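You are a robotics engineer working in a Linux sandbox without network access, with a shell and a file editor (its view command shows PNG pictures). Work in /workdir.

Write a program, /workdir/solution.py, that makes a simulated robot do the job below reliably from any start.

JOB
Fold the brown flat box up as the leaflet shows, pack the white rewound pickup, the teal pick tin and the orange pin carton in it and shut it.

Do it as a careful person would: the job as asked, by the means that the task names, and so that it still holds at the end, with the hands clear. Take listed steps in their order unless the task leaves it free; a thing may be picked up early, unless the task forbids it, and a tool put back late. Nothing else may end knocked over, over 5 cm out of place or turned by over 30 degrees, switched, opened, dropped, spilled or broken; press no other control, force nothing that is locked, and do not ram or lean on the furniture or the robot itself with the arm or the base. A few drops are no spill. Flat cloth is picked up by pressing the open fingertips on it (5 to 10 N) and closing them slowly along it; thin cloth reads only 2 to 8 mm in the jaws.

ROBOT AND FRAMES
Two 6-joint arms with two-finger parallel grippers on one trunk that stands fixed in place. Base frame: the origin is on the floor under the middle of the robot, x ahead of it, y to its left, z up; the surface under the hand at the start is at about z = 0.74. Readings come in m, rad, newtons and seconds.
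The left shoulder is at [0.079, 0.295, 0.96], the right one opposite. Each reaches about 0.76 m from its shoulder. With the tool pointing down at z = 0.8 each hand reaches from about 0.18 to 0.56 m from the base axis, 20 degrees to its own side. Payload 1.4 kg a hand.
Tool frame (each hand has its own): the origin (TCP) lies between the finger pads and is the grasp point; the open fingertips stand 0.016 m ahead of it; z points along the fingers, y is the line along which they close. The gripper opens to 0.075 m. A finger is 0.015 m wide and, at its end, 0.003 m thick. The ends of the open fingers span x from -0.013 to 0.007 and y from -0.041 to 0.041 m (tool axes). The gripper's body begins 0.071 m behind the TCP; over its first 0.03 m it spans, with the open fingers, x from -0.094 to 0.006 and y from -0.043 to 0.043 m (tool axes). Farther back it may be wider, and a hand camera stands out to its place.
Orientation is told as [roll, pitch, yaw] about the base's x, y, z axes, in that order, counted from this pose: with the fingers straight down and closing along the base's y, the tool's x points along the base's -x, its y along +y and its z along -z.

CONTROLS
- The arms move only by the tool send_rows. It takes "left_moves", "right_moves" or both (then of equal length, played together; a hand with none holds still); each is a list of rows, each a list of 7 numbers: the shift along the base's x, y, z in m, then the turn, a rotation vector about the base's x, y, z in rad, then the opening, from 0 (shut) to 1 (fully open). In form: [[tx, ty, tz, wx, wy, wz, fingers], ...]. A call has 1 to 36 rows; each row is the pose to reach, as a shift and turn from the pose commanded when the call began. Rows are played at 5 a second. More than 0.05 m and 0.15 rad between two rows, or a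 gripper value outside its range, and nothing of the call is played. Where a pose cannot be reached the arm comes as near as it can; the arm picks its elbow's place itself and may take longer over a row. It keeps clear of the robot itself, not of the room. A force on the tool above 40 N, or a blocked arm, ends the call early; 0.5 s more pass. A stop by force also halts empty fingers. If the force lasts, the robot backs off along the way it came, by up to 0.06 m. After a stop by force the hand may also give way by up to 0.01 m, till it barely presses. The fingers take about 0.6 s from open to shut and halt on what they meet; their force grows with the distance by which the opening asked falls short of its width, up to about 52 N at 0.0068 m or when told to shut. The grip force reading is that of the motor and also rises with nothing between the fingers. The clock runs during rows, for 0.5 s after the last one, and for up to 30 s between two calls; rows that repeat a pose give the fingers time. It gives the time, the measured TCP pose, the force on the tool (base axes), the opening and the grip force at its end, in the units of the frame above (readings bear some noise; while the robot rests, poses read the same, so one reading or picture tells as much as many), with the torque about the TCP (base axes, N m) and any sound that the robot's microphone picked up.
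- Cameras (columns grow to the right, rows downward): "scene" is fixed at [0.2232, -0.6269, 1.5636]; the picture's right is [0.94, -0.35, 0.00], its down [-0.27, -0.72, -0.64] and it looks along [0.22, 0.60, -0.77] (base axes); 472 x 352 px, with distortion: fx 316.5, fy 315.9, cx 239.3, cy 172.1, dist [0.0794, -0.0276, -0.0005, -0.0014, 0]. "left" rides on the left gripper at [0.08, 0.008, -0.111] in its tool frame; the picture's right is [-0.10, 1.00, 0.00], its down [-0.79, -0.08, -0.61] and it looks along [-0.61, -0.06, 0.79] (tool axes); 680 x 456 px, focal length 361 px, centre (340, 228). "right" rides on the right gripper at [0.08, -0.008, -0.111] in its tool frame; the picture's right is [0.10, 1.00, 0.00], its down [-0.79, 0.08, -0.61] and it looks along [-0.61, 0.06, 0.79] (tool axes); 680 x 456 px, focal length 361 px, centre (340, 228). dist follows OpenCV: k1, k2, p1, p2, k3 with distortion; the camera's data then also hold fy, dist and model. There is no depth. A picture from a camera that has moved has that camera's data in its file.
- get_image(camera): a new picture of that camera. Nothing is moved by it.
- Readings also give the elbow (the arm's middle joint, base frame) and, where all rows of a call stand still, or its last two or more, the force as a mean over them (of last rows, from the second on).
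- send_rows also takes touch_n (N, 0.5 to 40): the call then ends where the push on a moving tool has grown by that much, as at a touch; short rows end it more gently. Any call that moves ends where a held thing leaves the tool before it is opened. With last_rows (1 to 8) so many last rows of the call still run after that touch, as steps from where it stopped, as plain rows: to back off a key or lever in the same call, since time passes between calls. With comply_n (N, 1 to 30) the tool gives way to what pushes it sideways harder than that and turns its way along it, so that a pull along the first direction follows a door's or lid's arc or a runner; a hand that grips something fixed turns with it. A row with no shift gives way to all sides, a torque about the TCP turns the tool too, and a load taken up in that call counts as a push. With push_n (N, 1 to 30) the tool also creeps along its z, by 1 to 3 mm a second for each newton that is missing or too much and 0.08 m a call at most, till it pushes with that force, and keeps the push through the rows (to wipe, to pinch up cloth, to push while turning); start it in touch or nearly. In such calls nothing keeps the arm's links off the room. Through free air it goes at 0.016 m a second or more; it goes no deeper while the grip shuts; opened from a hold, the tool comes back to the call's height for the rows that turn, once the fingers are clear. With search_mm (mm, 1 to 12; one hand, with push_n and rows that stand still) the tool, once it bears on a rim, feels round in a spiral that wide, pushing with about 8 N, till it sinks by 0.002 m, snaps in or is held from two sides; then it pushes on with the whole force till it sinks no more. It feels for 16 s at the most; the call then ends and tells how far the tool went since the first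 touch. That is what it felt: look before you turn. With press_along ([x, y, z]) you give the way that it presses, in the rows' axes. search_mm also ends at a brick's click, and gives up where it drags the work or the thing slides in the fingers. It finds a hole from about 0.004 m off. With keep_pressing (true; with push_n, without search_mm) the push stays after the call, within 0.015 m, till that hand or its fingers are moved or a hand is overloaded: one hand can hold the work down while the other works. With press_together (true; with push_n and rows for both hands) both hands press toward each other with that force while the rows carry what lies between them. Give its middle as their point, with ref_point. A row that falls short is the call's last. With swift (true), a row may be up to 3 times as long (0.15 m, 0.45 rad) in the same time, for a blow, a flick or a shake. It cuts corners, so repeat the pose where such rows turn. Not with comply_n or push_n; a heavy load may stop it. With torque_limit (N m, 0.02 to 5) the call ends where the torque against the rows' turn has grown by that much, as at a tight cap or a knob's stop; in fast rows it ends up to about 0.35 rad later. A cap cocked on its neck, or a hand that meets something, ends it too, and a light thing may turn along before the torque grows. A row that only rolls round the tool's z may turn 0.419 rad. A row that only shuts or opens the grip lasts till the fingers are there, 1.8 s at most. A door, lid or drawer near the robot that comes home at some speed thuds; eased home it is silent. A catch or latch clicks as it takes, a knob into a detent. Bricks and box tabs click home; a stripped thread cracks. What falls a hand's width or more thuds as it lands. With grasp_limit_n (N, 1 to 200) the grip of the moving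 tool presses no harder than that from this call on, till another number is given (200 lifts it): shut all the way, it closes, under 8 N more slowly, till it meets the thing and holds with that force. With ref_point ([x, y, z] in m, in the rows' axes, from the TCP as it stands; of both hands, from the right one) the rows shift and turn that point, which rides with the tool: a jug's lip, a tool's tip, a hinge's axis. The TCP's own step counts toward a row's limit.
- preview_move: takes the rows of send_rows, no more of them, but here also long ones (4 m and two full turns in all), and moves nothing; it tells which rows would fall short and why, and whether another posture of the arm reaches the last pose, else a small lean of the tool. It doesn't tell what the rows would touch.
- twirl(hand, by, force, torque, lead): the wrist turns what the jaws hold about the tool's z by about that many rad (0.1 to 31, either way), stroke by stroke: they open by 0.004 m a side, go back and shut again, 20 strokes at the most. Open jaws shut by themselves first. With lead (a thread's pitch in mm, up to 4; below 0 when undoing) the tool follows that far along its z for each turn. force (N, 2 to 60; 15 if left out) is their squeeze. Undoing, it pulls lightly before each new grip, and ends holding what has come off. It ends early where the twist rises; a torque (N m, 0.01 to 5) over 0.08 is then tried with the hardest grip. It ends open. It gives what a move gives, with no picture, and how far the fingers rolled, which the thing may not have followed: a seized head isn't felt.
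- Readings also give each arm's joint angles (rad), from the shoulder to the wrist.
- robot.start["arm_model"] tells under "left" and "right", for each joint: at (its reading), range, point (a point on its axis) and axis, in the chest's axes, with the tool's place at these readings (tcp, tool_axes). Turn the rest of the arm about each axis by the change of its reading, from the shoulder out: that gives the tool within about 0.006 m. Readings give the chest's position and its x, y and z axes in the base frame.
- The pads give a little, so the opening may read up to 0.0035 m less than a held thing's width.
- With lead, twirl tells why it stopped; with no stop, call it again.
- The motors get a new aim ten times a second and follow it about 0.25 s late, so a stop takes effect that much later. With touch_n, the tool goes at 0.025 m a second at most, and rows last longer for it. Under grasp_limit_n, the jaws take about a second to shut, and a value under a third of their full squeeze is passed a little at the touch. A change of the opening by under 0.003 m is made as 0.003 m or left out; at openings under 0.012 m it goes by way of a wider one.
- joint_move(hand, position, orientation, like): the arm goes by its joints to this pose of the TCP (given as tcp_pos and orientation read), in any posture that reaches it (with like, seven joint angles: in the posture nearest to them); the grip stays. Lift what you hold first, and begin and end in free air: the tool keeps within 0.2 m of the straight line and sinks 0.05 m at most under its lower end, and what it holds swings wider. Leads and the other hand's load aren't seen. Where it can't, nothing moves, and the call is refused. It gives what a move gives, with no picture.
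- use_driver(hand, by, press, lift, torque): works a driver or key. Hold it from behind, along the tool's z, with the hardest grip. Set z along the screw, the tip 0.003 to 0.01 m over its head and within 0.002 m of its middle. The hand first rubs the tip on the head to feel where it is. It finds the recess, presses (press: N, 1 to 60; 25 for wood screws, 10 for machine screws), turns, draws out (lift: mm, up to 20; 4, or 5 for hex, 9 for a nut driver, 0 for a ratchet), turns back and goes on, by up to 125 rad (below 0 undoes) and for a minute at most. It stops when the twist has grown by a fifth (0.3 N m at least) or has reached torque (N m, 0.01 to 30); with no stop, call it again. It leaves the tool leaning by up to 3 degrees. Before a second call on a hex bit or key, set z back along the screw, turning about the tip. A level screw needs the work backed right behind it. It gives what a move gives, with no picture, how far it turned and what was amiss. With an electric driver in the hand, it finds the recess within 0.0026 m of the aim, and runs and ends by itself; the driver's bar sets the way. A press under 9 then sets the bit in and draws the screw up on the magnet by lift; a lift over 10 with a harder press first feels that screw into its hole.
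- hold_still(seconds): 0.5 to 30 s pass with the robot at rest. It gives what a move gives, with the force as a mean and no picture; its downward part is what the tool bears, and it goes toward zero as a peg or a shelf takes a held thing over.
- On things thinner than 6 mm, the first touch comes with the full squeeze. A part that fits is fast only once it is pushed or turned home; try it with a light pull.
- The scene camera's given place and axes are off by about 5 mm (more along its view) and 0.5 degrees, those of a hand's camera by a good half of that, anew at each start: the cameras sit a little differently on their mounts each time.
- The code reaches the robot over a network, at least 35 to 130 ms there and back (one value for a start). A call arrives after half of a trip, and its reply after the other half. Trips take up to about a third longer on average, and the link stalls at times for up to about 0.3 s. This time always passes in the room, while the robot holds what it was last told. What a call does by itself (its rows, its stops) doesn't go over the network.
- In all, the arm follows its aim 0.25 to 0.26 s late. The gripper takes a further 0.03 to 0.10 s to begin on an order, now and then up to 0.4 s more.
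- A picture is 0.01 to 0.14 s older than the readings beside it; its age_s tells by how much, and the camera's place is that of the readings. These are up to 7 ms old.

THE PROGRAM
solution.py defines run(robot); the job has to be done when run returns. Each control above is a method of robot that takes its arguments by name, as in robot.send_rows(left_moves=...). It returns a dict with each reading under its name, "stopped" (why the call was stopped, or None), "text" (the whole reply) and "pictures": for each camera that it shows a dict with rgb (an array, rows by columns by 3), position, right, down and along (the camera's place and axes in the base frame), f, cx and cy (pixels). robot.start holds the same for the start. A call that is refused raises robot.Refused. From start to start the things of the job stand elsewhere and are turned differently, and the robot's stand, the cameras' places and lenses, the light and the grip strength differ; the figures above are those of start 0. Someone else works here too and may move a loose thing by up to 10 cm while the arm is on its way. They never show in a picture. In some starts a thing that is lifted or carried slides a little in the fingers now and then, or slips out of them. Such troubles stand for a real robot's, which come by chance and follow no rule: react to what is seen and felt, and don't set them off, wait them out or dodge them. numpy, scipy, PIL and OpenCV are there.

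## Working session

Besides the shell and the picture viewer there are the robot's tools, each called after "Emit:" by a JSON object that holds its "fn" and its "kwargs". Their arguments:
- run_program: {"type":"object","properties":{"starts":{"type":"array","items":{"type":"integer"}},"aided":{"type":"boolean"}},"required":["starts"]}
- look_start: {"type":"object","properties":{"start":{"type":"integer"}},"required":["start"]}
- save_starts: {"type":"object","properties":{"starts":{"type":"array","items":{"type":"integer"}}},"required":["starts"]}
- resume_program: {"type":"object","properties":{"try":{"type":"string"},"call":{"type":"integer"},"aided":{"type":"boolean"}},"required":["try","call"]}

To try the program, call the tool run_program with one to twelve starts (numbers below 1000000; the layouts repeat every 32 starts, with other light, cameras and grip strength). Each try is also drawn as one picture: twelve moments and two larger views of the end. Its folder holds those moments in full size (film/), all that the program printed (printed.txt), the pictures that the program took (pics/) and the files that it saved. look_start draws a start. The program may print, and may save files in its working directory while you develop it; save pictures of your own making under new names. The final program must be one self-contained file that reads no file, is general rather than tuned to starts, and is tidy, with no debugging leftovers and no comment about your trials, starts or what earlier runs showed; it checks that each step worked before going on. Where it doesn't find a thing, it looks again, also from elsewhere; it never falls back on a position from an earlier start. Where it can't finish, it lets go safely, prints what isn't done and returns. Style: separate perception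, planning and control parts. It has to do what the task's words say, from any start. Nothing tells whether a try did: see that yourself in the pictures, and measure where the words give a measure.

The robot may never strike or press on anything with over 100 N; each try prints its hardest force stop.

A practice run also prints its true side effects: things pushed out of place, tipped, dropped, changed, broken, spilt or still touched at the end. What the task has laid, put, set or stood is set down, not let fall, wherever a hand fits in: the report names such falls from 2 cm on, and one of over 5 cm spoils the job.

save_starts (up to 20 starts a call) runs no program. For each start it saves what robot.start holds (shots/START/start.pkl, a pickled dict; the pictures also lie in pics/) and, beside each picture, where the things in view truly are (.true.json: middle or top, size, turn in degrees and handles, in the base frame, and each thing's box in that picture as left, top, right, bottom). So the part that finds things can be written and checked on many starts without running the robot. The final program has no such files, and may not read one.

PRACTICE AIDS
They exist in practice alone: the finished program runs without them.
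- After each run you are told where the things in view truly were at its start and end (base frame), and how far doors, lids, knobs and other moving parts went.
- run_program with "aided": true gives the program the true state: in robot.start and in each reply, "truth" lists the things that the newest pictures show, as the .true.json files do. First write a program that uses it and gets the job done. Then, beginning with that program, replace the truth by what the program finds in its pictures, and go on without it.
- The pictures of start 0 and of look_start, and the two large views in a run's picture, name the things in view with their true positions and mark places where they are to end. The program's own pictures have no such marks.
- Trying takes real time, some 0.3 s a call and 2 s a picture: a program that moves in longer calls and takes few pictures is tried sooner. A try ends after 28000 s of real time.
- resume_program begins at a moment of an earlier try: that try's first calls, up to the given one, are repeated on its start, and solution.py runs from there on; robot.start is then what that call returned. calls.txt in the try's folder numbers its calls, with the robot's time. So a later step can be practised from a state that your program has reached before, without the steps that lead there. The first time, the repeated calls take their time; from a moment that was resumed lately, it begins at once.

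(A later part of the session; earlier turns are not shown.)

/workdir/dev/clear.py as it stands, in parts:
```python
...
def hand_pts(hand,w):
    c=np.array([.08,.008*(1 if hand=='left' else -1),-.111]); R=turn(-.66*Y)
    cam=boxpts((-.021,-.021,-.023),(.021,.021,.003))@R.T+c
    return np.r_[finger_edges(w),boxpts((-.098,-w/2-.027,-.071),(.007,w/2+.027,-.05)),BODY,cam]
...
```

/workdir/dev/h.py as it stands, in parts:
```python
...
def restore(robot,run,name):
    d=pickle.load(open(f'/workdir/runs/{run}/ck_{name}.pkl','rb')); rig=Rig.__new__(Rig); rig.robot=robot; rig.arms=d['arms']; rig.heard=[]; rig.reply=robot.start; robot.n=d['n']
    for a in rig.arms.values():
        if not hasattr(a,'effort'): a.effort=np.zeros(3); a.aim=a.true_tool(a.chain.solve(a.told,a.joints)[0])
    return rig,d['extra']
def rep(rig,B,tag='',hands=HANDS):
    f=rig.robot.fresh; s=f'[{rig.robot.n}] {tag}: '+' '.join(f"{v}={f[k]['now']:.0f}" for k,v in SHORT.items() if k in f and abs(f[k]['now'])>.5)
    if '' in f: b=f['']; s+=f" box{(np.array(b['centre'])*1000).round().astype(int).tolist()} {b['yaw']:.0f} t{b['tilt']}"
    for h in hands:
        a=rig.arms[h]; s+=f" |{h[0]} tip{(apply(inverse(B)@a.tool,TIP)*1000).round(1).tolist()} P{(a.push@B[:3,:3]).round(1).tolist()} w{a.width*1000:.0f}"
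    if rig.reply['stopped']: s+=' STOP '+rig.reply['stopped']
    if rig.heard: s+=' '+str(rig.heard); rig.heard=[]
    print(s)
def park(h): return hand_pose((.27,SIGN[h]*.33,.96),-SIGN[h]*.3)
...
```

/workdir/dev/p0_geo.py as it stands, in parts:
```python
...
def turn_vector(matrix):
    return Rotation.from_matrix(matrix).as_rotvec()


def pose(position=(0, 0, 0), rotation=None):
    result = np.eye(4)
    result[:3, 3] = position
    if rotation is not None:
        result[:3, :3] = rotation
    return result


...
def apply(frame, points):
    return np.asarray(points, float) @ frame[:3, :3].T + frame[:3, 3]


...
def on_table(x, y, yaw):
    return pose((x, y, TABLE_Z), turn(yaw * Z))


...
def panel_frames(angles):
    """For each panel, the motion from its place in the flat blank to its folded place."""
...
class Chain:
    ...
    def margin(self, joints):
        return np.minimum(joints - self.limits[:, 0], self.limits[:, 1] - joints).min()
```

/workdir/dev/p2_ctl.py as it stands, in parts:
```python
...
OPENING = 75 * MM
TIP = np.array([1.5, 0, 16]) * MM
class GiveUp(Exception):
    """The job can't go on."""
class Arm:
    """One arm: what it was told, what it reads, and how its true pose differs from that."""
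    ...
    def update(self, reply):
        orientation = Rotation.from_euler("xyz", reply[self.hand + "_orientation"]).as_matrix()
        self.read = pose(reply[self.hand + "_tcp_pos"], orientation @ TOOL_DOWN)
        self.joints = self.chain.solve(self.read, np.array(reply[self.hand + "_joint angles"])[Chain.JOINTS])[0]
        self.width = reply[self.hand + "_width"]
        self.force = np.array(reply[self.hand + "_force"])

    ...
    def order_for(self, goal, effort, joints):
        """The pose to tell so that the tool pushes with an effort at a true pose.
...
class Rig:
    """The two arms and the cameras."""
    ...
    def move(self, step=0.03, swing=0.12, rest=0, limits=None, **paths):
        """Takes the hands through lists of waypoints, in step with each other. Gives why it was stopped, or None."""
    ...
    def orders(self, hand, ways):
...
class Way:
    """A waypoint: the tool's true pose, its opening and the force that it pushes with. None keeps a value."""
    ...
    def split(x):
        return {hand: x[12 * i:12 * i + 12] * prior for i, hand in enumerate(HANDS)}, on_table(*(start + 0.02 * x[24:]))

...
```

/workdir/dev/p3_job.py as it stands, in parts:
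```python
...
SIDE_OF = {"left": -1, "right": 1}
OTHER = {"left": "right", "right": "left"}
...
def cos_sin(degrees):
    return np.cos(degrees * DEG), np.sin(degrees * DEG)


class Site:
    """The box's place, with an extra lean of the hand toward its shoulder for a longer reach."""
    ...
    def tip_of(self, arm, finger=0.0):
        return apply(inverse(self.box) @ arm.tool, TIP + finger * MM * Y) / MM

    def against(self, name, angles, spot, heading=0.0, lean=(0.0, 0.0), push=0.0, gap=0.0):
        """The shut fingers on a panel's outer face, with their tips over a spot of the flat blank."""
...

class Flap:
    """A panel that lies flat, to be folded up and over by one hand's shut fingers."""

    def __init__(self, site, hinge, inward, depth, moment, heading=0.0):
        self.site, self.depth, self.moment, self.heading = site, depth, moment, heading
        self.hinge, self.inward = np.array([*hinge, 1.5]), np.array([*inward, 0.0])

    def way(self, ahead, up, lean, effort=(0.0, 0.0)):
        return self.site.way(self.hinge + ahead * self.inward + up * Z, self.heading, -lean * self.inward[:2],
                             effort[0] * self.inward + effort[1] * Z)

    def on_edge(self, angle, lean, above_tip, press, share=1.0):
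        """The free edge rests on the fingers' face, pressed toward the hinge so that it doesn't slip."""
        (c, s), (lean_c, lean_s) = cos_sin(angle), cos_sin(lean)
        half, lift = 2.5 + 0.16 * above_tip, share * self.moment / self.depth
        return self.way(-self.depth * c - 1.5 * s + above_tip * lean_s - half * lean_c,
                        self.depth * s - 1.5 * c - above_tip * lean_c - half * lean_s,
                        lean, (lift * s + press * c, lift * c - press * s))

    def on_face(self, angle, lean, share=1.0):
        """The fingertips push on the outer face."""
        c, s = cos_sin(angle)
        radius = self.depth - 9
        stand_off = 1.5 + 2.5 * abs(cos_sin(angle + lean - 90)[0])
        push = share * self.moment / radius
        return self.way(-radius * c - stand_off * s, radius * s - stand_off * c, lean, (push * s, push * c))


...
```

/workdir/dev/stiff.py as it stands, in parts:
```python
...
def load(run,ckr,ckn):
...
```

Emit:
{"fn": "resume_program", "kwargs": {"try": "035_start23", "call": 87, "aided": true}}

```text
start 23: the program ran to its end; ended at 252 s after 16 calls; force stops 0; side effects: none; picture: runs/036_start23/film.png
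truly, at the start (base frame, m): brown flat box middle [0.388, -0.02, 0.741], turned -92.0 degrees; white rewound pickup middle [0.276, 0.185, 0.749], turned 19.0 degrees; brown flat box inside top [0.39, -0.02, 0.743], turned -92.0 degrees; teal pick tin middle [0.32, -0.238, 0.748], turned 25.0 degrees; orange pin carton middle [0.537, -0.254, 0.748], turned -43.0 degrees; brown flat box left front ear middle [0.311, 0.1, 0.741], turned to -0.0 degrees (shut 90.0, open 0.0); brown flat box inner wall middle [0.261, -0.016, 0.741], turned to -0.0 degrees (shut 90.0, open 0.0); brown flat box wall top middle [0.285, -0.017, 0.741], turned to -0.0 degrees (shut 90.0, open 0.0); brown flat box front wall middle [0.31, -0.018, 0.741], turned to -0.0 degrees (shut 90.0, open 0.0); brown flat box left side middle [0.392, 0.098, 0.741], turned to 0.0 degrees (shut 90.0, open 0.0); brown flat box right front ear middle [0.304, -0.136, 0.741], turned to -0.0 degrees (shut 90.0, open 0.0); brown flat box right side middle [0.384, -0.138, 0.741], turned to 0.0 degrees (shut 90.0, open 0.0); brown flat box left back ear middle [0.469, 0.095, 0.741], turned to 0.0 degrees (shut 90.0, open 0.0); brown flat box back wall middle [0.466, -0.023, 0.741], turned to -0.0 degrees (shut 90.0, open 0.0); brown flat box right back ear middle [0.462, -0.14, 0.741], turned to 0.0 degrees (shut 90.0, open 0.0); small valve middle [0.358, -0.379, 0.778], turned -90.0 degrees
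truly, at the end (base frame, m): brown flat box middle [0.412, -0.025, 0.742], turned -94.0 degrees; white rewound pickup middle [0.276, 0.185, 0.749], turned 19.0 degrees; brown flat box inside top [0.414, -0.025, 0.743], turned -94.0 degrees; teal pick tin middle [0.32, -0.238, 0.748], turned 25.0 degrees; orange pin carton middle [0.537, -0.254, 0.748], turned -43.0 degrees; brown flat box inner wall middle [0.32, -0.019, 0.801], turned to 1.0 degrees (shut 90.0, open 0.0); brown flat box wall top middle [0.327, -0.02, 0.778], turned to 22.6 degrees (shut 90.0, open 0.0); brown flat box front wall middle [0.342, -0.02, 0.758], turned to 50.3 degrees (shut 90.0, open 0.0); brown flat box right front ear middle [0.351, -0.096, 0.768], turned to 83.2 degrees (shut 90.0, open 0.0); brown flat box left side middle [0.418, 0.076, 0.763], turned to 77.9 degrees (shut 90.0, open 0.0); brown flat box left back ear middle [0.473, 0.049, 0.767], turned to 82.6 degrees (shut 90.0, open 0.0); brown flat box left front ear middle [0.361, 0.053, 0.768], turned to 84.3 degrees (shut 90.0, open 0.0); brown flat box right side middle [0.406, -0.125, 0.763], turned to 78.4 degrees (shut 90.0, open 0.0); brown flat box right back ear middle [0.465, -0.105, 0.767], turned to 80.4 degrees (shut 90.0, open 0.0); brown flat box left lid wing middle [0.572, 0.073, 0.742], turned to 0.4 degrees (shut 90.0, open 0.0); brown flat box back wall middle [0.49, -0.03, 0.741], turned to -0.0 degrees (shut 90.0, open 0.0)
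truly, parts that move: brown flat box left front ear turns from 90 (shut) to 0 (open) degrees: -0 at the start, -0 to 113.3 on the way, 84.3 at the end; brown flat box inner wall turns from 90 (shut) to 0 (open) degrees: -0 at the start, -7.1 to 13.2 on the way, 1 at the end; brown flat box wall top turns from 90 (shut) to 0 (open) degrees: -0 at the start, -0.1 to 44.4 on the way, 22.6 at the end; brown flat box front wall turns from 90 (shut) to 0 (open) degrees: -0 at the start, -0 to 94.9 on the way, 50.3 at the end; brown flat box left side turns from 90 (shut) to 0 (open) degrees: 0 at the start, 0 to 78 on the way, 77.9 at the end; brown flat box right front ear turns from 90 (shut) to 0 (open) degrees: -0 at the start, -0 to 121.1 on the way, 83.2 at the end; brown flat box right side turns from 90 (shut) to 0 (open) degrees: 0 at the start, 0 to 80.1 on the way, 78.4 at the end; brown flat box left back ear turns from 90 (shut) to 0 (open) degrees: 0 at the start, 0 to 82.8 on the way, 82.6 at the end
  fit n90 s0.98 [381.8 -12.6 738.5] -93.0 true [0.385, -0.021, 0.741] -94.0 {'front': 37, 'left side': 79, 'right side': 80}
[90] behind: LS=77 lfe=84 rfe=83 lbe=83 rbe=80 FW=37 IW=1 box[385, -21, 741] -94 t0 |r tip[28.5, -142.9, 28.7] P[-0.5, 0.0, -1.4] w0
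[91] up: LS=77 RS=80 lfe=88 rfe=88 lbe=83 rbe=80 FW=86 top=5 IW=4 box[385, -21, 741] -94 t0 |r tip[28.3, -60.3, 80.0] P[-0.6, 1.5, -0.9] w0
[92] roll30: LS=77 RS=79 lfe=113 rfe=121 lbe=83 rbe=80 FW=95 top=19 IW=13 box[385, -21, 741] -94 t0 |r tip[26.8, -28.4, 82.1] P[-0.7, 4.0, -4.2] w0
[93] roll60: LS=77 RS=78 lfe=112 rfe=118 lbe=83 rbe=80 FW=95 top=44 IW=13 box[385, -21, 741] -94 t0 |r tip[27.2, -16.9, 67.7] P[0.8, 1.0, -3.0] w0
[94] holder off: LS=78 RS=79 lfe=84 rfe=83 lbe=83 rbe=80 FW=58 top=25 IW=2 box[407, -23, 742] -92 t0 |r tip[33.4, -41.5, 58.0] P[-0.0, 0.7, -1.2] w43
CK r70 call 94
[95] roll100: LS=78 RS=79 lfe=84 rfe=83 lbe=83 rbe=80 FW=52 top=24 IW=2 box[410, -23, 741] -92 t0 |r tip[36.6, -47.7, 37.7] P[-0.5, 0.1, -1.3] w44
[97] roll130: LS=78 RS=79 lfe=84 rfe=83 lbe=83 rbe=80 FW=55 top=25 IW=2 box[410, -23, 741] -92 t0 |r tip[35.6, -47.4, 22.0] P[0.3, 0.3, 0.0] w34
[99] roll160: LS=78 RS=79 lfe=84 rfe=83 lbe=83 rbe=80 FW=60 top=27 box[411, -24, 742] -93 t0 |r tip[30.8, -46.6, 14.8] P[-0.6, -0.5, -2.0] w17
[101] squeeze: LS=78 RS=78 lfe=88 rfe=88 lbe=83 rbe=80 FW=83 top=4 IW=-7 box[412, -24, 741] -94 t0 |r tip[29.4, -36.5, 19.1] P[-2.6, -3.5, -4.5] w2
ght_gripper_force: 46.8
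right_joint angles: [0.709, 0.538, 0.0, 2.012, 0.3, 1.342, -0.836]
right_elbow: [0.1781, -0.199, 1.187]
right joints allow a turn about the tool's z of: [2.967, -1.222]
chest position: [-0.0, 0.0001, 0.96]
chest axes: [[1.0, 0.0, 0.0001], [0.0, 1.0, 0.0], [-0.0001, 0.0, 1.0]]
[102] off: LS=78 RS=78 lfe=84 rfe=83 lbe=83 rbe=80 FW=50 top=23 IW=1 box[412, -25, 742] -94 t0 |r tip[29.4, -52.4, 88.3] P[0.3, -0.2, 2.0] w30
CK front call 103
```

```bash
cd /workdir
python3 - <<'E'
s=open('dev/p3_job.py').read()
s=s[:s.index('class Flap')]+'''def raised(way, height):
    return Way(pose(height * MM * Z) @ way.pose, way.width)


def steps(first, last, size):
    return np.linspace(first, last, int(round(abs(last - first) / size)) + 1)


class Hold:
    """One hand's shut fingers pressing the blank on the mat, leaning away from the other hand."""

    def __init__(self, site, hand, spot, force, heading=0.0, lean=20.0):
        self.site, self.hand, self.spot, self.force = site, hand, spot, force
        self.heading, self.lean = heading, (SIDE_OF[hand] * lean, 0.0)

    def over(self, height):
        return self.site.way((*self.spot, height), self.heading, self.lean)

    def down(self, counter=(0.0, 0.0)):
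        return self.site.way((*self.spot, 2.0), self.heading, self.lean, (*counter, -self.force))


class Flap:
    """A side or a wing that lies flat, to be folded up and over by one hand's shut fingers."""

    def __init__(self, site, side, hinge, depth, moment):
        self.site, self.depth, self.moment = site, depth, moment
        self.hinge, self.inward = np.array([side * hinge[0], hinge[1], 1.5]), -side * X

    def way(self, ahead, up, lean=0.0, effort=(0.0, 0.0)):
        return self.site.way(self.hinge + ahead * self.inward + up * Z, 0.0, -lean * self.inward[:2],
                             effort[0] * self.inward + effort[1] * Z)

    def place_of(self, arm):
        offset = self.site.tip_of(arm) - self.hinge
        return offset @ self.inward, offset[2]

    def beside(self, up, down_force=0.0):
        return self.way(-self.depth - 8, up, 0, (0, -down_force))

    def slide_in(self, up, press):
        """Along the mat against the free edge."""
        return [self.beside(up, 3), self.way(-self.depth - 2, up, 0, (3, -4)),
                self.way(-self.depth + 3, up, 0, (press, -6))]

    def caught(self, start, angle, press):
        """The free edge sticks to the fingertips by friction and goes with them along its arc."""
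        c, s = cos_sin(angle)
        lift = self.moment / self.depth * min(1.0, angle / 20)
        return self.way(start[0] + self.depth * (1 - c), start[1] + self.depth * s, 0,
                        (press * c + lift * s, lift * c - press * s))

    def on_edge(self, angle, press, share=1.0, lean=28.0, above_tip=8.0):
        """The free edge rests on the leaning fingers' face, pressed toward the hinge so that it doesn't slip."""
        (c, s), (lean_c, lean_s) = cos_sin(angle), cos_sin(lean)
        half, lift = 2.5 + 0.16 * above_tip, share * self.moment / self.depth
        return self.way(-self.depth * c - 1.5 * s + above_tip * lean_s - half * lean_c,
                        self.depth * s - 1.5 * c - above_tip * lean_c - half * lean_s,
                        lean, (lift * s + press * c, lift * c - press * s))

    def on_face(self, angle, push=0.0):
        """The fingertips push on the outer face."""
        c, s = cos_sin(angle)
        lean, radius = np.interp(angle, [80, 110], [28, 10]), self.depth - 9
        stand_off = 1.5 + 2.5 * abs(cos_sin(angle + lean - 90)[0])
        return self.way(-radius * c - stand_off * s, radius * s - stand_off * c, lean, (push * s, push * c))

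    def hook_and_turn(self):
        """From the end of the catch: let go, get under the edge that stays raised, and take it past upright."""
        push = 0.65 * self.moment / (self.depth - 9)
        return ([self.way(-self.depth - 7, 0.6 * self.depth), self.way(-self.depth - 10, 4, 28), self.on_edge(16, 0, 0)]
                + [self.on_edge(angle, np.interp(angle, [20, 65], [6, 0])) for angle in steps(20, 75, 7)]
                + [self.on_face(angle, push) for angle in steps(80, 130, 12)])

    def let_back(self, peak):
        return [self.on_face(angle) for angle in steps(peak - 10, 70, 20)] + [self.way(-25, 75, 20)]


def ear_way(site, hand, stroke, angle, push=0.0):
    """The shut fingers low on a standing ear, leaning away from it so that they don't tilt the side.

    The wrist can't follow a front ear in one go, so that takes a first and a second stroke.
    """
    side, end = SIDE_OF[hand], stroke.split()[0]
    if end == "back":
        heading, lean = 0.0, (side * np.interp(angle, [60, 120], [24, -4]), 0.0)
    else:
        c, s = cos_sin(max(angle, 0))
        heading = -side * np.clip(angle, 0, 40) if stroke == "front first" else side * min(180 - angle, 130)
        slope = 20 if stroke == "front first" else np.interp(angle, [20, 50, 90], [30, 18, 14])
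        lean = (side * slope * c, -slope * s)
    return site.against(f"{hand} {end} ear", {f"{hand} side": 88, f"{hand} {end} ear": angle},
                        (side * 108, 91 if end == "back" else -92), heading, lean, push)


class Front:
    """The front wall with its top and the inner wall, which are raised together and then rolled in."""

    HINGE, MOMENT, CATCH = -56.6, 330.0, -138.0

    def __init__(self, site, hand):
        self.site, self.side = site, SIDE_OF[hand]

    def by_edge(self, x, y, z, lean=3.0, press=0.0, effort=(0.0, 0.0)):
        return self.site.way((self.side * x, y, z), -10 * self.side, (self.side * lean, 0), (-self.side * press, *effort))

    def beside(self, up, down_force=0.0):
        return self.by_edge(101, self.CATCH, up, effort=(0, -down_force))

    def slide_in(self, up, press):
        return [self.beside(up, 4), self.by_edge(94, self.CATCH, up, 3, 3, (0, -5)),
                self.by_edge(91, self.CATCH, up, 3, press, (0, -7))]

    def caught(self, start, angle, press, away=0.0):
        """The inner wall's side edge sticks to the fingers' upright face by friction."""
        c, s = cos_sin(angle)
        radius = self.HINGE - start[1] + 5
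        lift = self.MOMENT / radius * min(1.0, angle / 15) * (press > 0)
        return self.by_edge(abs(start[0]) + away, self.HINGE + 5 - (radius - min(1.5, angle / 13)) * c,
                            start[2] + radius * s, 14, press, (lift * s, lift * c))

    def behind(self, y, z, effort=(0.0, 0.0), width=0.0):
        """The jaws across the wall, with the tip of the finger that is nearer to the lid at a point."""
        return self.site.way((self.side * 36, y, z), self.side * 90, (self.side * 20, 0), (0, *effort), width,
                             -self.side * width / 2)

    def pushed_up(self, angle, push=0.0):
        c, s = cos_sin(angle)
        return self.behind(self.HINGE - 91 * c - 1.5 * s - 4.7, 91 * s - 1.5 * c - 12, (push * s, push * c))

    def rolled(self, roll, push, slack=None):
        """A fingertip on the inner wall's face. With slack, the other finger is that far from the front wall."""
        top = min(max(roll / 2, roll - 12), 90)
        frame = panel_frames({"front": 91 * DEG, "top": top * DEG, "inner": (roll - top) * DEG})["inner"]
        _, y, z = apply(frame, np.array([0, -139.5, 0]) * MM) / MM
        y -= 2.5 * np.clip((100 - roll) / 20, 0, 1)
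        effort = push * frame[1:3, 2] * (np.clip((90 - roll) / 30, 0, 1), 1)
        return self.behind(y, z, effort, 0.0 if slack is None else max(0.0, y + 58.1 + slack))

    def astride(self, z, width):
        return self.behind(-53.2 + width / 2, z, width=width)
'''
open('dev/p3_job.py','w').write(s)
E
cat > dev/p4_run.py <<'E'
from p3_job import *  # DEV
# ============================================================================
# The job, step by step
# ============================================================================

SET_TIME = 4.5


class Job:
    def __init__(self, robot):
        self.rig = Rig(robot)
        self.box = None
        self.angles = {}

    def note(self, *args):  # DEV
        pass  # DEV

    def slipped(self, hand):
        """Whether a hand has run away from its aim, as it does when what it pushes on gets away."""
        arm = self.rig.arms[hand]
        return np.linalg.norm(apply(arm.tool, TIP) - apply(arm.aim, TIP)) > 12 * MM

    def fold_over(self, hand, flap, hold, peak, last_push):
        """Creases a flat side or wing far past upright, so that it springs back to upright."""
        rig, arm = self.rig, self.rig.arms[hand]
        for press in (13, 17):
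            rig.move(**{hand: [flap.beside(80), flap.beside(12)], hold.hand: [hold.over(80), hold.over(12)]})
            rig.move(**{hand: [flap.beside(-3, 4)], hold.hand: [hold.down()]}, step=0.012)
            counter = hold.down(-0.5 * press * flap.inward[:2])
            rig.move(**{hand: flap.slide_in(flap.place_of(arm)[1], press), hold.hand: [hold.down()] * 2 + [counter]},
                     step=0.005)
            self.note("push", hand)  # DEV
            start = flap.place_of(arm)
            rig.move(**{hand: [flap.caught(start, angle, press - 1) for angle in steps(0, 42, 6)]}, rest=3)
            self.note("caught", hand)  # DEV
            if not self.slipped(hand):
                break
        else:
            raise GiveUp("a flap slips off the fingers")
        rig.move(**{hand: flap.hook_and_turn(), hold.hand: [hold.down()]}, step=0.012)
        self.note("turned", hand)  # DEV
        rig.move(**{hand: [flap.on_face(angle, np.interp(angle, [130, peak], [4, last_push]))
                           for angle in steps(135, peak, 6)]})
        self.note("peak", hand)  # DEV
        rig.wait(SET_TIME)
        self.note("held", hand)  # DEV
        rig.move(**{hand: flap.let_back(peak)})
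        rig.move(**{hold.hand: [hold.over(2), hold.over(80)]})
        self.note("folded", hand)  # DEV

    def raise_side(self, hand):
        site, side = Site(self.box), SIDE_OF[hand]
        self.fold_over(hand, Flap(site, side, (96.5, 0), 43.4, 180), Hold(site, OTHER[hand], (-side * 50, 0), 20),
                       160, 14)

    def turn_ears(self, hand):
        rig, site, side = self.rig, Site(self.box), SIDE_OF[hand]
        hold = Hold(Site(self.box, (0, -10)), OTHER[hand], (-side * 55, 140), 12)
        rig.move(**{hand: [site.way((side * 125, -80, 80))], hold.hand: [hold.over(80)]})
        rig.move(**{hold.hand: [hold.over(12), hold.down()]})
        for stroke, first, peak, last in (("front first", -40, 60, 20), ("front second", 20, 148, 70)):
            self.ear_stroke(site, hand, stroke, first, peak, last)
        on_floor = Hold(site, OTHER[hand], (-side * 55, -10), 12)
        rig.move(**{hand: [site.way((side * 125, 0, 80))],
                    hold.hand: [hold.over(2), hold.over(70), on_floor.over(70), on_floor.over(12), on_floor.down()]})
        self.ear_stroke(site, hand, "back", -40, 143, 60)
        nudge = [site.against(hand + " side", {hand + " side": angle}, (side * 128, 0), 0, (side * 20, 0), push)
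                 for angle, push in ((70, 0), (94, 1.5))]
        rig.move(**{hand: [raised(nudge[0], 45), *nudge, nudge[1], nudge[0], raised(nudge[0], 50)]}, step=0.02)
        rig.move(**{hold.hand: [on_floor.over(2), on_floor.over(80)]})
        self.note("ears", hand)  # DEV

    def ear_stroke(self, site, hand, stroke, first, peak, last):
        start = ear_way(site, hand, stroke, first)
        self.rig.move(**{hand: [raised(start, 50), start] + [ear_way(site, hand, stroke, angle, 1.4)
                                                              for angle in steps(first + 10, peak, 14)]})
        self.note(stroke, hand)  # DEV
        if peak > 90:
            self.rig.wait(SET_TIME - 1)
        back = [ear_way(site, hand, stroke, angle) for angle in steps(peak - 15, last, 20)]
        self.rig.move(**{hand: back + [raised(back[-1], 50)]})

    def lift_front(self, hand):
        rig, arm, site, side = self.rig, self.rig.arms[hand], Site(self.box), SIDE_OF[hand]
        front, hold = Front(site, hand), Hold(site, OTHER[hand], (-side * 25, 5), 22, -side * 30, 25)
        for press in (9, 12):
            rig.move(**{hand: [front.beside(90), front.beside(12)], hold.hand: [hold.over(90), hold.over(12)]})
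            rig.move(**{hand: [front.beside(-3, 4)], hold.hand: [hold.down()]}, step=0.012)
            rig.move(**{hand: front.slide_in(site.tip_of(arm)[2], press),
                        hold.hand: [hold.down()] * 2 + [hold.down((side * 0.6 * press, 0))]}, step=0.005)
            self.note("push", hand)  # DEV
            start = site.tip_of(arm)
            rig.move(**{hand: [front.caught(start, angle, press) for angle in steps(0, 82, 6)]}, swing=0.07)
            self.note("caught", hand)  # DEV
            if not self.slipped(hand):
                break
        else:
            raise GiveUp("the front wall slips off the fingers")
        rig.wait(SET_TIME - 1)
        rig.move(**{hand: [front.caught(start, 82, 0), front.caught(start, 82, 0, 20)], hold.hand: [hold.down()]})
        rig.move(**{hold.hand: [hold.over(2), hold.over(12)]})
        self.note("lifted", hand)  # DEV

    def roll_front(self, hand):
        rig, site, side = self.rig, Site(self.box), SIDE_OF[hand]
        front, hold = Front(site, hand), Hold(site, OTHER[hand], (-side * 40, 16), 18, -side * 32, 25)
        start = front.pushed_up(33)
        rig.move(**{hand: [site.way((side * 120, -135, 95), side * 30, (side * 15, 0)), raised(start, 50), start],
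                    hold.hand: [hold.over(12), hold.down()]})
        rig.move(**{hand: [front.pushed_up(angle, np.interp(angle, [40, 75], [0, 2.5])) for angle in steps(40, 88, 8)]})
        self.note("up", hand)  # DEV
        for part in ([(a, 5, None) for a in steps(10, 50, 10)], [(a, 6, 8) for a in steps(60, 90, 10)],  # DEV
                     [(a, 7, 2) for a in steps(100, 130, 10)], [(a, 4, -2) for a in steps(140, 170, 10)]):  # DEV
            rig.move(**{hand: [front.rolled(*p) for p in part]})
            self.note(f"roll {part[-1][0]}", hand)  # DEV
            rig.look(hand)  # DEV
        rig.move(**{hand: [front.astride(13, 0)]}, rest=5, limits={"grasp_limit_n": 30})
        self.note("squeezed", hand)  # DEV
        rig.move(**{hand: [front.astride(13, 30), front.astride(80, 30)], hold.hand: [hold.over(2), hold.over(80)]})
        self.note("front", hand)  # DEV
E
cat >> dev/h.py <<'E'
def devjob(robot,run=None,name=None):
    import p4_run
    class J(p4_run.Job):
        def note(s,tag,*hands): rep(s.rig,s.box,tag,hands)
        def ck(s,name): ck(s.rig,name,B=s.box,state={k:v for k,v in s.__dict__.items() if k!='rig'})
    j=J(robot)
    if run:
        j.rig,e=restore(robot,run,name); j.__dict__.update(e.get('state',{})); j.box=e['B']
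    return j
E
cat > solution.py <<'E'
import sys; sys.path.insert(0,'/workdir/dev')
from h import *
@main
def run(robot):
    j=devjob(robot,'007_start23','cal')
    for h in HANDS: j.raise_side(h)
    j.ck('sides')
    for h in HANDS[::-1]: j.turn_ears(h)
    j.ck('ears')
    j.lift_front('right'); j.ck('lifted')
    j.roll_front('right'); j.ck('front')
E
cat > dev/fake.py <<'E'
"""offline robot that tracks its aims perfectly; checks reach and clearances"""
from clear import *
from h import *
import p4_run
class FakeRig(Rig):
    def __init__(s,start):
        s.arms={h:Arm(start,h) for h in HANDS}; s.heard=[]; s.t=0; s.worst={}; s.reply={'stopped':None}
        for a in s.arms.values(): a.aim=a.tool
    def wait(s,seconds=.5): s.t+=seconds
    def look(s,c): return None
    def send(s,orders,limits):
        n=len(next(iter(orders.values()))); s.t+=n*.2+.7
        for i in range(n):
            for h,o in orders.items():
                a=s.arms[h]; told,way=o[i]
                if i and np.linalg.norm(told[:3,3]-a.told[:3,3])>.05: s.worst['ROW']=-1
                if i and np.linalg.norm(turn_vector(told[:3,:3]@a.told[:3,:3].T))>.15: s.worst['TURN']=-1
                a.joints=a.order_for(way.pose,way.effort,a.joints)[1]; a.told=told; a.aim=way.pose; a.grip=way.width/OPENING; a.effort=way.effort; a.width=way.width
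                s.low(h[0]+'mg',a.chain.margin(a.joints)*100); s.low(h[0]+'ax',apply(way.pose,[-.044,0,-.084])[0]*1000-230 if apply(way.pose,[-.044,0,-.084])[2]<.96 else 99)
                cam=apply(way.pose,[.08,0,-.111]); s.low(h[0]+'cam',cam[0]*1000-155 if cam[2]<.93 else 99)
            P={h:apply(a.aim,hand_pts(h,a.grip*OPENING)[::3]) for h,a in s.arms.items()}
            s.low('hands',cKDTree(P['left']).query(P['right'],distance_upper_bound=.1)[0].min()*1000)
        return None
    def low(s,k,v): s.worst[k]=min(s.worst.get(k,99),v)
def fakejob(B,k=23):
    st=pickle.load(open(f'/workdir/shots/{k}/start.pkl','rb'))
    class J(p4_run.Job):
        def __init__(s): s.rig=FakeRig(st); s.box=B; s.angles={}; s.lines=[]
        def note(s,tag,*h):
            bad={k:round(v) for k,v in s.rig.worst.items() if v<(10 if k[1:] in('mg',) or k=='hands' else 0)}; s.rig.worst={}
            if bad: s.lines.append(f'{tag}/{h[0][0] if h else ""}{bad}')
    j=J(); j.rig.move(left=[Way(park('left'),0)],right=[Way(park('right'),0)]); j.rig.worst={}; j.rig.t=0
    return j
E
cat > tmp/f1.py <<'E'
import sys; sys.path.insert(0,'/workdir/dev')
from fake import *
j=fakejob(on_table(.388,-.02,-92*DEG))
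for f,h in ((j.raise_side,'left'),(j.raise_side,'right'),(j.turn_ears,'right'),(j.turn_ears,'left'),(j.lift_front,'right'),(j.roll_front,'right')):
    f(h); print(f.__name__,round(j.rig.t),j.lines); j.lines=[]
E
time python3 tmp/f1.py
```

```text
raise_side 28 []
raise_side 54 []
turn_ears 105 []
turn_ears 156 []
lift_front 174 []
roll_front 190 ["roll 130.0/r{'hands': 2}", "roll 170.0/r{'hands': 3}", "front/r{'hands': 3}"]
real	0m8.871s
user	0m8.576s
sys	0m0.321s
```

```bash
cd /workdir; python3 - <<'E'
s=open('dev/p4_run.py').read()
s=s.replace("[(a, 6, 8) for a in steps(60, 90, 10)],  # DEV","[(a, 6, 6) for a in steps(60, 100, 10)],  # DEV").replace("for a in steps(100, 130, 10)]","for a in steps(110, 130, 10)]")
s=s.replace("""            rig.look(hand)  # DEV
""","""            rig.look(hand)  # DEV
            if part[-1][0] == 100:  # DEV
                rig.move(**{hold.hand: [hold.over(2), hold.over(15), site.way((-side * 60, 30, 55), hold.heading, hold.lean),
                                        site.way((-side * 130, 40, 80), hold.heading, hold.lean)]})
                self.note("holder off", hand)  # DEV
""").replace("front.astride(80, 30)], hold.hand: [hold.over(2), hold.over(80)]})","front.astride(80, 30)]})")
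open('dev/p4_run.py','w').write(s)
E
python3 tmp/f1.py | tail -1
```

```text
roll_front 193 ["roll 100.0/r{'hands': 6}", "holder off/r{'hands': 2}"]
```

Emit:
{"fn": "resume_program", "kwargs": {"try": "007_start23", "call": 19, "aided": true}}

```text
start 23: the program ran to its end; ended at 232 s after 66 calls; force stops 0; side effects: flat box front is still touched; flat box inner is still touched; picture: runs/037_start23/film.png
truly, at the start (base frame, m): brown flat box middle [0.388, -0.02, 0.741], turned -92.0 degrees; white rewound pickup middle [0.276, 0.185, 0.749], turned 19.0 degrees; brown flat box inside top [0.39, -0.02, 0.743], turned -92.0 degrees; teal pick tin middle [0.32, -0.238, 0.748], turned 25.0 degrees; orange pin carton middle [0.537, -0.254, 0.748], turned -43.0 degrees; brown flat box left front ear middle [0.311, 0.1, 0.741], turned to -0.0 degrees (shut 90.0, open 0.0); brown flat box inner wall middle [0.261, -0.016, 0.741], turned to -0.0 degrees (shut 90.0, open 0.0); brown flat box wall top middle [0.285, -0.017, 0.741], turned to -0.0 degrees (shut 90.0, open 0.0); brown flat box front wall middle [0.31, -0.018, 0.741], turned to -0.0 degrees (shut 90.0, open 0.0); brown flat box left side middle [0.392, 0.098, 0.741], turned to 0.0 degrees (shut 90.0, open 0.0); brown flat box right front ear middle [0.304, -0.136, 0.741], turned to -0.0 degrees (shut 90.0, open 0.0); brown flat box right side middle [0.384, -0.138, 0.741], turned to 0.0 degrees (shut 90.0, open 0.0); brown flat box left back ear middle [0.469, 0.095, 0.741], turned to 0.0 degrees (shut 90.0, open 0.0); brown flat box back wall middle [0.466, -0.023, 0.741], turned to -0.0 degrees (shut 90.0, open 0.0); brown flat box right back ear middle [0.462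, -0.14, 0.741], turned to 0.0 degrees (shut 90.0, open 0.0); small valve middle [0.358, -0.379, 0.778], turned -90.0 degrees
truly, at the end (base frame, m): brown flat box middle [0.378, -0.021, 0.789], turned -92.0 degrees; white rewound pickup middle [0.276, 0.185, 0.749], turned 19.0 degrees; brown flat box inside top [0.38, -0.021, 0.79], turned -92.0 degrees; teal pick tin middle [0.32, -0.238, 0.748], turned 25.0 degrees; orange pin carton middle [0.537, -0.254, 0.748], turned -43.0 degrees; brown flat box right front ear middle [0.327, -0.086, 0.824], turned to 89.3 degrees (shut 90.0, open 0.0); brown flat box inner wall middle [0.347, -0.018, 0.826], turned to 62.7 degrees (shut 90.0, open 0.0); brown flat box wall top middle [0.332, -0.016, 0.844], turned to 77.9 degrees (shut 90.0, open 0.0); brown flat box front wall middle [0.326, -0.017, 0.822], turned to 85.7 degrees (shut 90.0, open 0.0); brown flat box left side middle [0.387, 0.076, 0.807], turned to 90.0 degrees (shut 90.0, open 0.0); brown flat box right side middle [0.379, -0.116, 0.814], turned to 90.2 degrees (shut 90.0, open 0.0); brown flat box left back ear middle [0.44, 0.049, 0.796], turned to 84.7 degrees (shut 90.0, open 0.0); brown flat box right back ear middle [0.434, -0.095, 0.801], turned to 82.8 degrees (shut 90.0, open 0.0); brown flat box left front ear middle [0.333, 0.052, 0.819], turned to 89.3 degrees (shut 90.0, open 0.0); brown flat box left lid wing middle [0.534, 0.079, 0.755], turned to 0.3 degrees (shut 90.0, open 0.0); brown flat box back wall middle [0.455, -0.025, 0.773], turned to 0.6 degrees (shut 90.0, open 0.0)
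truly, parts that move: brown flat box left front ear turns from 90 (shut) to 0 (open) degrees: -0 at the start, -75.2 to 149.2 on the way, 89.3 at the end; brown flat box inner wall turns from 90 (shut) to 0 (open) degrees: -0 at the start, -0 to 83.1 on the way, 62.7 at the end; brown flat box wall top turns from 90 (shut) to 0 (open) degrees: -0 at the start, -0 to 98.6 on the way, 77.9 at the end; brown flat box front wall turns from 90 (shut) to 0 (open) degrees: -0 at the start, -0.4 to 90.6 on the way, 85.7 at the end; brown flat box left side turns from 90 (shut) to 0 (open) degrees: 0 at the start, 0 to 159.7 on the way, 90 at the end; brown flat box right front ear turns from 90 (shut) to 0 (open) degrees: -0 at the start, -76.6 to 150.4 on the way, 89.3 at the end; brown flat box right side turns from 90 (shut) to 0 (open) degrees: 0 at the start, 0 to 160.1 on the way, 90.2 at the end; brown flat box left back ear turns from 90 (shut) to 0 (open) degrees: 0 at the start, -75.2 to 149.1 on the way, 84.7 at the end
rfe=150 lbe=-40 rbe=-42 box[388, -20, 742] -92 t0 |r tip[75.0, -21.1, 14.3] P[0.5, 0.1, 1.1] w0
[47] back: LS=92 RS=89 lfe=-40 rfe=86 lbe=-40 rbe=146 box[389, -21, 741] -92 t0 |r tip[71.4, 25.4, 12.2] P[0.2, -0.4, 1.4] w0
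[51] ears: LS=92 RS=92 lfe=-40 rfe=86 lbe=-40 rbe=83 box[389, -21, 741] -92 t0 |r tip[112.6, 0.7, 76.6] P[1.3, -0.0, 2.7] w0
[54] front first: LS=92 RS=92 lfe=57 rbe=83 box[389, -21, 742] -92 t0 |l tip[-68.7, -77.7, 13.0] P[0.3, 0.4, 1.8] w0
[57] front second: LS=86 lfe=149 lbe=-40 rbe=83 box[389, -21, 742] -92 t0 |l tip[-75.3, -22.0, 14.6] P[-0.5, 0.7, -0.7] w0
[61] back: LS=90 RS=92 lfe=86 rfe=86 lbe=149 rbe=83 box[389, -20, 741] -92 t0 |l tip[-72.2, 25.8, 13.4] P[-0.4, -0.6, 0.8] w0
[65] ears: LS=92 RS=92 lfe=86 rfe=86 lbe=85 rbe=83 box[389, -19, 741] -92 t0 |l tip[-112.8, -0.8, 78.7] P[-0.4, 0.1, 0.8] w0
CK ears call 65
[68] push: LS=92 RS=92 lfe=86 rfe=86 lbe=85 rbe=83 box[389, -19, 741] -92 t0 |r tip[88.8, -138.4, -0.3] P[-9.3, -0.1, -9.0] w0
[69] caught: LS=90 RS=90 lfe=89 rfe=89 lbe=85 rbe=83 FW=83 top=7 IW=5 box[388, -19, 741] -92 t0 |r tip[88.0, -56.0, 87.1] P[-10.6, 2.0, -2.7] w0
[72] lifted: LS=90 RS=90 lfe=86 rfe=87 lbe=85 rbe=83 FW=45 top=1 IW=1 box[388, -20, 741] -92 t0 |r tip[110.2, -65.1, 85.1] P[0.2, 0.3, 0.7] w0
CK lifted call 72
[74] up: LS=89 RS=90 lfe=89 rfe=89 lbe=85 rbe=83 FW=86 top=5 IW=4 box[388, -20, 741] -92 t0 |r tip[36.8, -61.8, 80.1] P[-0.8, 1.3, -0.7] w0
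[75] roll 50.0: LS=89 RS=90 lfe=90 rfe=90 lbe=85 rbe=83 FW=91 top=39 IW=13 box[388, -20, 741] -92 t0 |r tip[36.7, -27.5, 71.3] P[-0.4, 2.6, -3.5] w0
[77] roll 100.0: LS=89 RS=90 lfe=90 rfe=90 lbe=85 rbe=83 FW=91 top=91 IW=11 box[388, -20, 741] -92 t0 |r tip[37.4, -39.1, 37.3] P[0.8, -1.1, -1.0] w48
[79] holder off: LS=90 RS=90 lfe=90 rfe=90 lbe=85 rbe=83 FW=90 top=93 IW=10 box[388, -20, 741] -92 t0 |r tip[37.6, -39.2, 36.9] P[1.2, -1.3, -0.0] w48
[80] roll 130.0: LS=90 RS=90 lfe=90 rfe=90 lbe=85 rbe=83 FW=91 top=99 IW=30 box[388, -20, 741] -92 t0 |r tip[37.1, -42.6, 22.0] P[0.5, -0.1, -2.9] w37
[82] roll 170.0: LS=90 RS=90 lfe=90 rfe=90 lbe=85 rbe=83 FW=90 top=86 IW=75 box[390, -20, 741] -92 t0 |r tip[37.1, -50.2, 18.2] P[-3.0, 1.6, -11.5] w17
[84] squeezed: LS=90 RS=90 lfe=90 rfe=90 lbe=85 rbe=83 FW=90 top=81 IW=83 box[390, -20, 741] -92 t0 |r tip[36.2, -51.7, 18.4] P[-2.4, 0.6, -8.4] w16
[85] front: LS=90 RS=90 lfe=89 rfe=89 lbe=85 rbe=83 FW=86 top=78 IW=63 BW=1 box[378, -21, 789] -92 t12 |r tip[35.4, -51.9, 80.3] P[-0.1, -0.3, -0.1] w30
CK front call 85
```

```bash
cd /workdir; head -c 5000 runs/037_start23/printed.txt | sed 's/box\[[^]]*\] -9[0-9] t0//' | cut -c1-150
```

```text
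[22] push:   |l tip[-136.4, -1.4, -2.2] P[12.7, 0.4, -6.4] w0
[23] caught: LS=38  |l tip[-127.6, -0.8, 24.9] P[11.9, -0.2, -2.2] w0
[24] turned: LS=125  |l tip[-76.6, -0.3, 30.1] P[1.9, -0.1, -1.4] w0
[25] peak: LS=147 lfe=-25 lbe=-25  |l tip[-66.2, -1.8, 16.9] P[5.2, 0.4, -15.5] w0
[26] held: LS=160 lfe=-75 lbe=-75  |l tip[-62.7, -1.3, 11.6] P[2.5, 0.3, -8.6] w0
[28] folded: LS=92 lfe=-40 lbe=-40  |l tip[-121.9, 0.2, 76.7] P[0.5, 0.3, -1.9] w0
[31] push: LS=92 lfe=-40 lbe=-40  |r tip[135.2, -1.6, -1.3] P[-12.5, 0.4, -7.1] w0
[32] caught: LS=92 RS=39 lfe=-40 lbe=-40  |r tip[126.5, -1.2, 26.3] P[-12.4, 0.4, -5.0] w0
[33] turned: LS=92 RS=126 lfe=-40 lbe=-40  |r tip[75.8, -0.6, 30.3] P[-1.7, 0.0, -1.4] w0
[34] peak: LS=92 RS=149 lfe=-40 rfe=-33 lbe=-40 rbe=-33  |r tip[65.3, -1.7, 17.0] P[-5.5, 0.3, -16.6] w0
[35] held: LS=92 RS=160 lfe=-40 rfe=-77 lbe=-40 rbe=-77  |r tip[62.2, -0.7, 12.2] P[-3.1, 0.5, -9.8] w0
[37] folded: LS=92 RS=92 lfe=-40 rfe=-41 lbe=-40 rbe=-42  |r tip[121.2, -0.6, 75.6] P[0.9, 0.1, 1.7] w0
CK sides call 37
[40] front first: LS=92 RS=93 rfe=58 lbe=-40 box[388, -20, 742] -92 t1 |r tip[67.8, -78.4, 14.5] P[-2.5, 1.7, -3.0] w0
[43] front second: RS=88 rfe=150 lbe=-40 rbe=-42  |r tip[75.0, -21.1, 14.3] P[0.5, 0.1, 1.1] w0
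[47] back: LS=92 RS=89 lfe=-40 rfe=86 lbe=-40 rbe=146  |r tip[71.4, 25.4, 12.2] P[0.2, -0.4, 1.4] w0
[51] ears: LS=92 RS=92 lfe=-40 rfe=86 lbe=-40 rbe=83  |r tip[112.6, 0.7, 76.6] P[1.3, -0.0, 2.7] w0
[54] front first: LS=92 RS=92 lfe=57 rbe=83  |l tip[-68.7, -77.7, 13.0] P[0.3, 0.4, 1.8] w0
[57] front second: LS=86 lfe=149 lbe=-40 rbe=83  |l tip[-75.3, -22.0, 14.6] P[-0.5, 0.7, -0.7] w0
[61] back: LS=90 RS=92 lfe=86 rfe=86 lbe=149 rbe=83  |l tip[-72.2, 25.8, 13.4] P[-0.4, -0.6, 0.8] w0
[65] ears: LS=92 RS=92 lfe=86 rfe=86 lbe=85 rbe=83  |l tip[-112.8, -0.8, 78.7] P[-0.4, 0.1, 0.8] w0
CK ears call 65
[68] push: LS=92 RS=92 lfe=86 rfe=86 lbe=85 rbe=83  |r tip[88.8, -138.4, -0.3] P[-9.3, -0.1, -9.0] w0
[69] caught: LS=90 RS=90 lfe=89 rfe=89 lbe=85 rbe=83 FW=83 top=7 IW=5  |r tip[88.0, -56.0, 87.1] P[-10.6, 2.0, -2.7] w0
[72] lifted: LS=90 RS=90 lfe=86 rfe=87 lbe=85 rbe=83 FW=45 top=1 IW=1  |r tip[110.2, -65.1, 85.1] P[0.2, 0.3, 0.7] w0
CK lifted call 72
[74] up: LS=89 RS=90 lfe=89 rfe=89 lbe=85 rbe=83 FW=86 top=5 IW=4  |r tip[36.8, -61.8, 80.1] P[-0.8, 1.3, -0.7] w0
[75] roll 50.0: LS=89 RS=90 lfe=90 rfe=90 lbe=85 rbe=83 FW=91 top=39 IW=13  |r tip[36.7, -27.5, 71.3] P[-0.4, 2.6, -3.5] w0
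[77] roll 100.0: LS=89 RS=90 lfe=90 rfe=90 lbe=85 rbe=83 FW=91 top=91 IW=11  |r tip[37.4, -39.1, 37.3] P[0.8, -1.1, -1.0] w48
[79] holder off: LS=90 RS=90 lfe=90 rfe=90 lbe=85 rbe=83 FW=90 top=93 IW=10  |r tip[37.6, -39.2, 36.9] P[1.2, -1.3, -0.0] w48
[80] roll 130.0: LS=90 RS=90 lfe=90 rfe=90 lbe=85 rbe=83 FW=91 top=99 IW=30  |r tip[37.1, -42.6, 22.0] P[0.5, -0.1, -2.9] w37
[82] roll 170.0: LS=90 RS=90 lfe=90 rfe=90 lbe=85 rbe=83 FW=90 top=86 IW=75  |r tip[37.1, -50.2, 18.2] P[-3.0, 1.6, -11.5] w17
[84] squeezed: LS=90 RS=90 lfe=90 rfe=90 lbe=85 rbe=83 FW=90 top=81 IW=83  |r tip[36.2, -51.7, 18.4] P[-2.4, 0.6, -8.4] w16
[85] front: LS=90 RS=90 lfe=89 rfe=89 lbe=85 rbe=83 FW=86 top=78 IW=63 BW=1 box[378, -21, 789] -92 t12 |r tip[35.4, -51.9, 80.3] P[-0.1, -0.3, -0.1] w
CK front call 85
```

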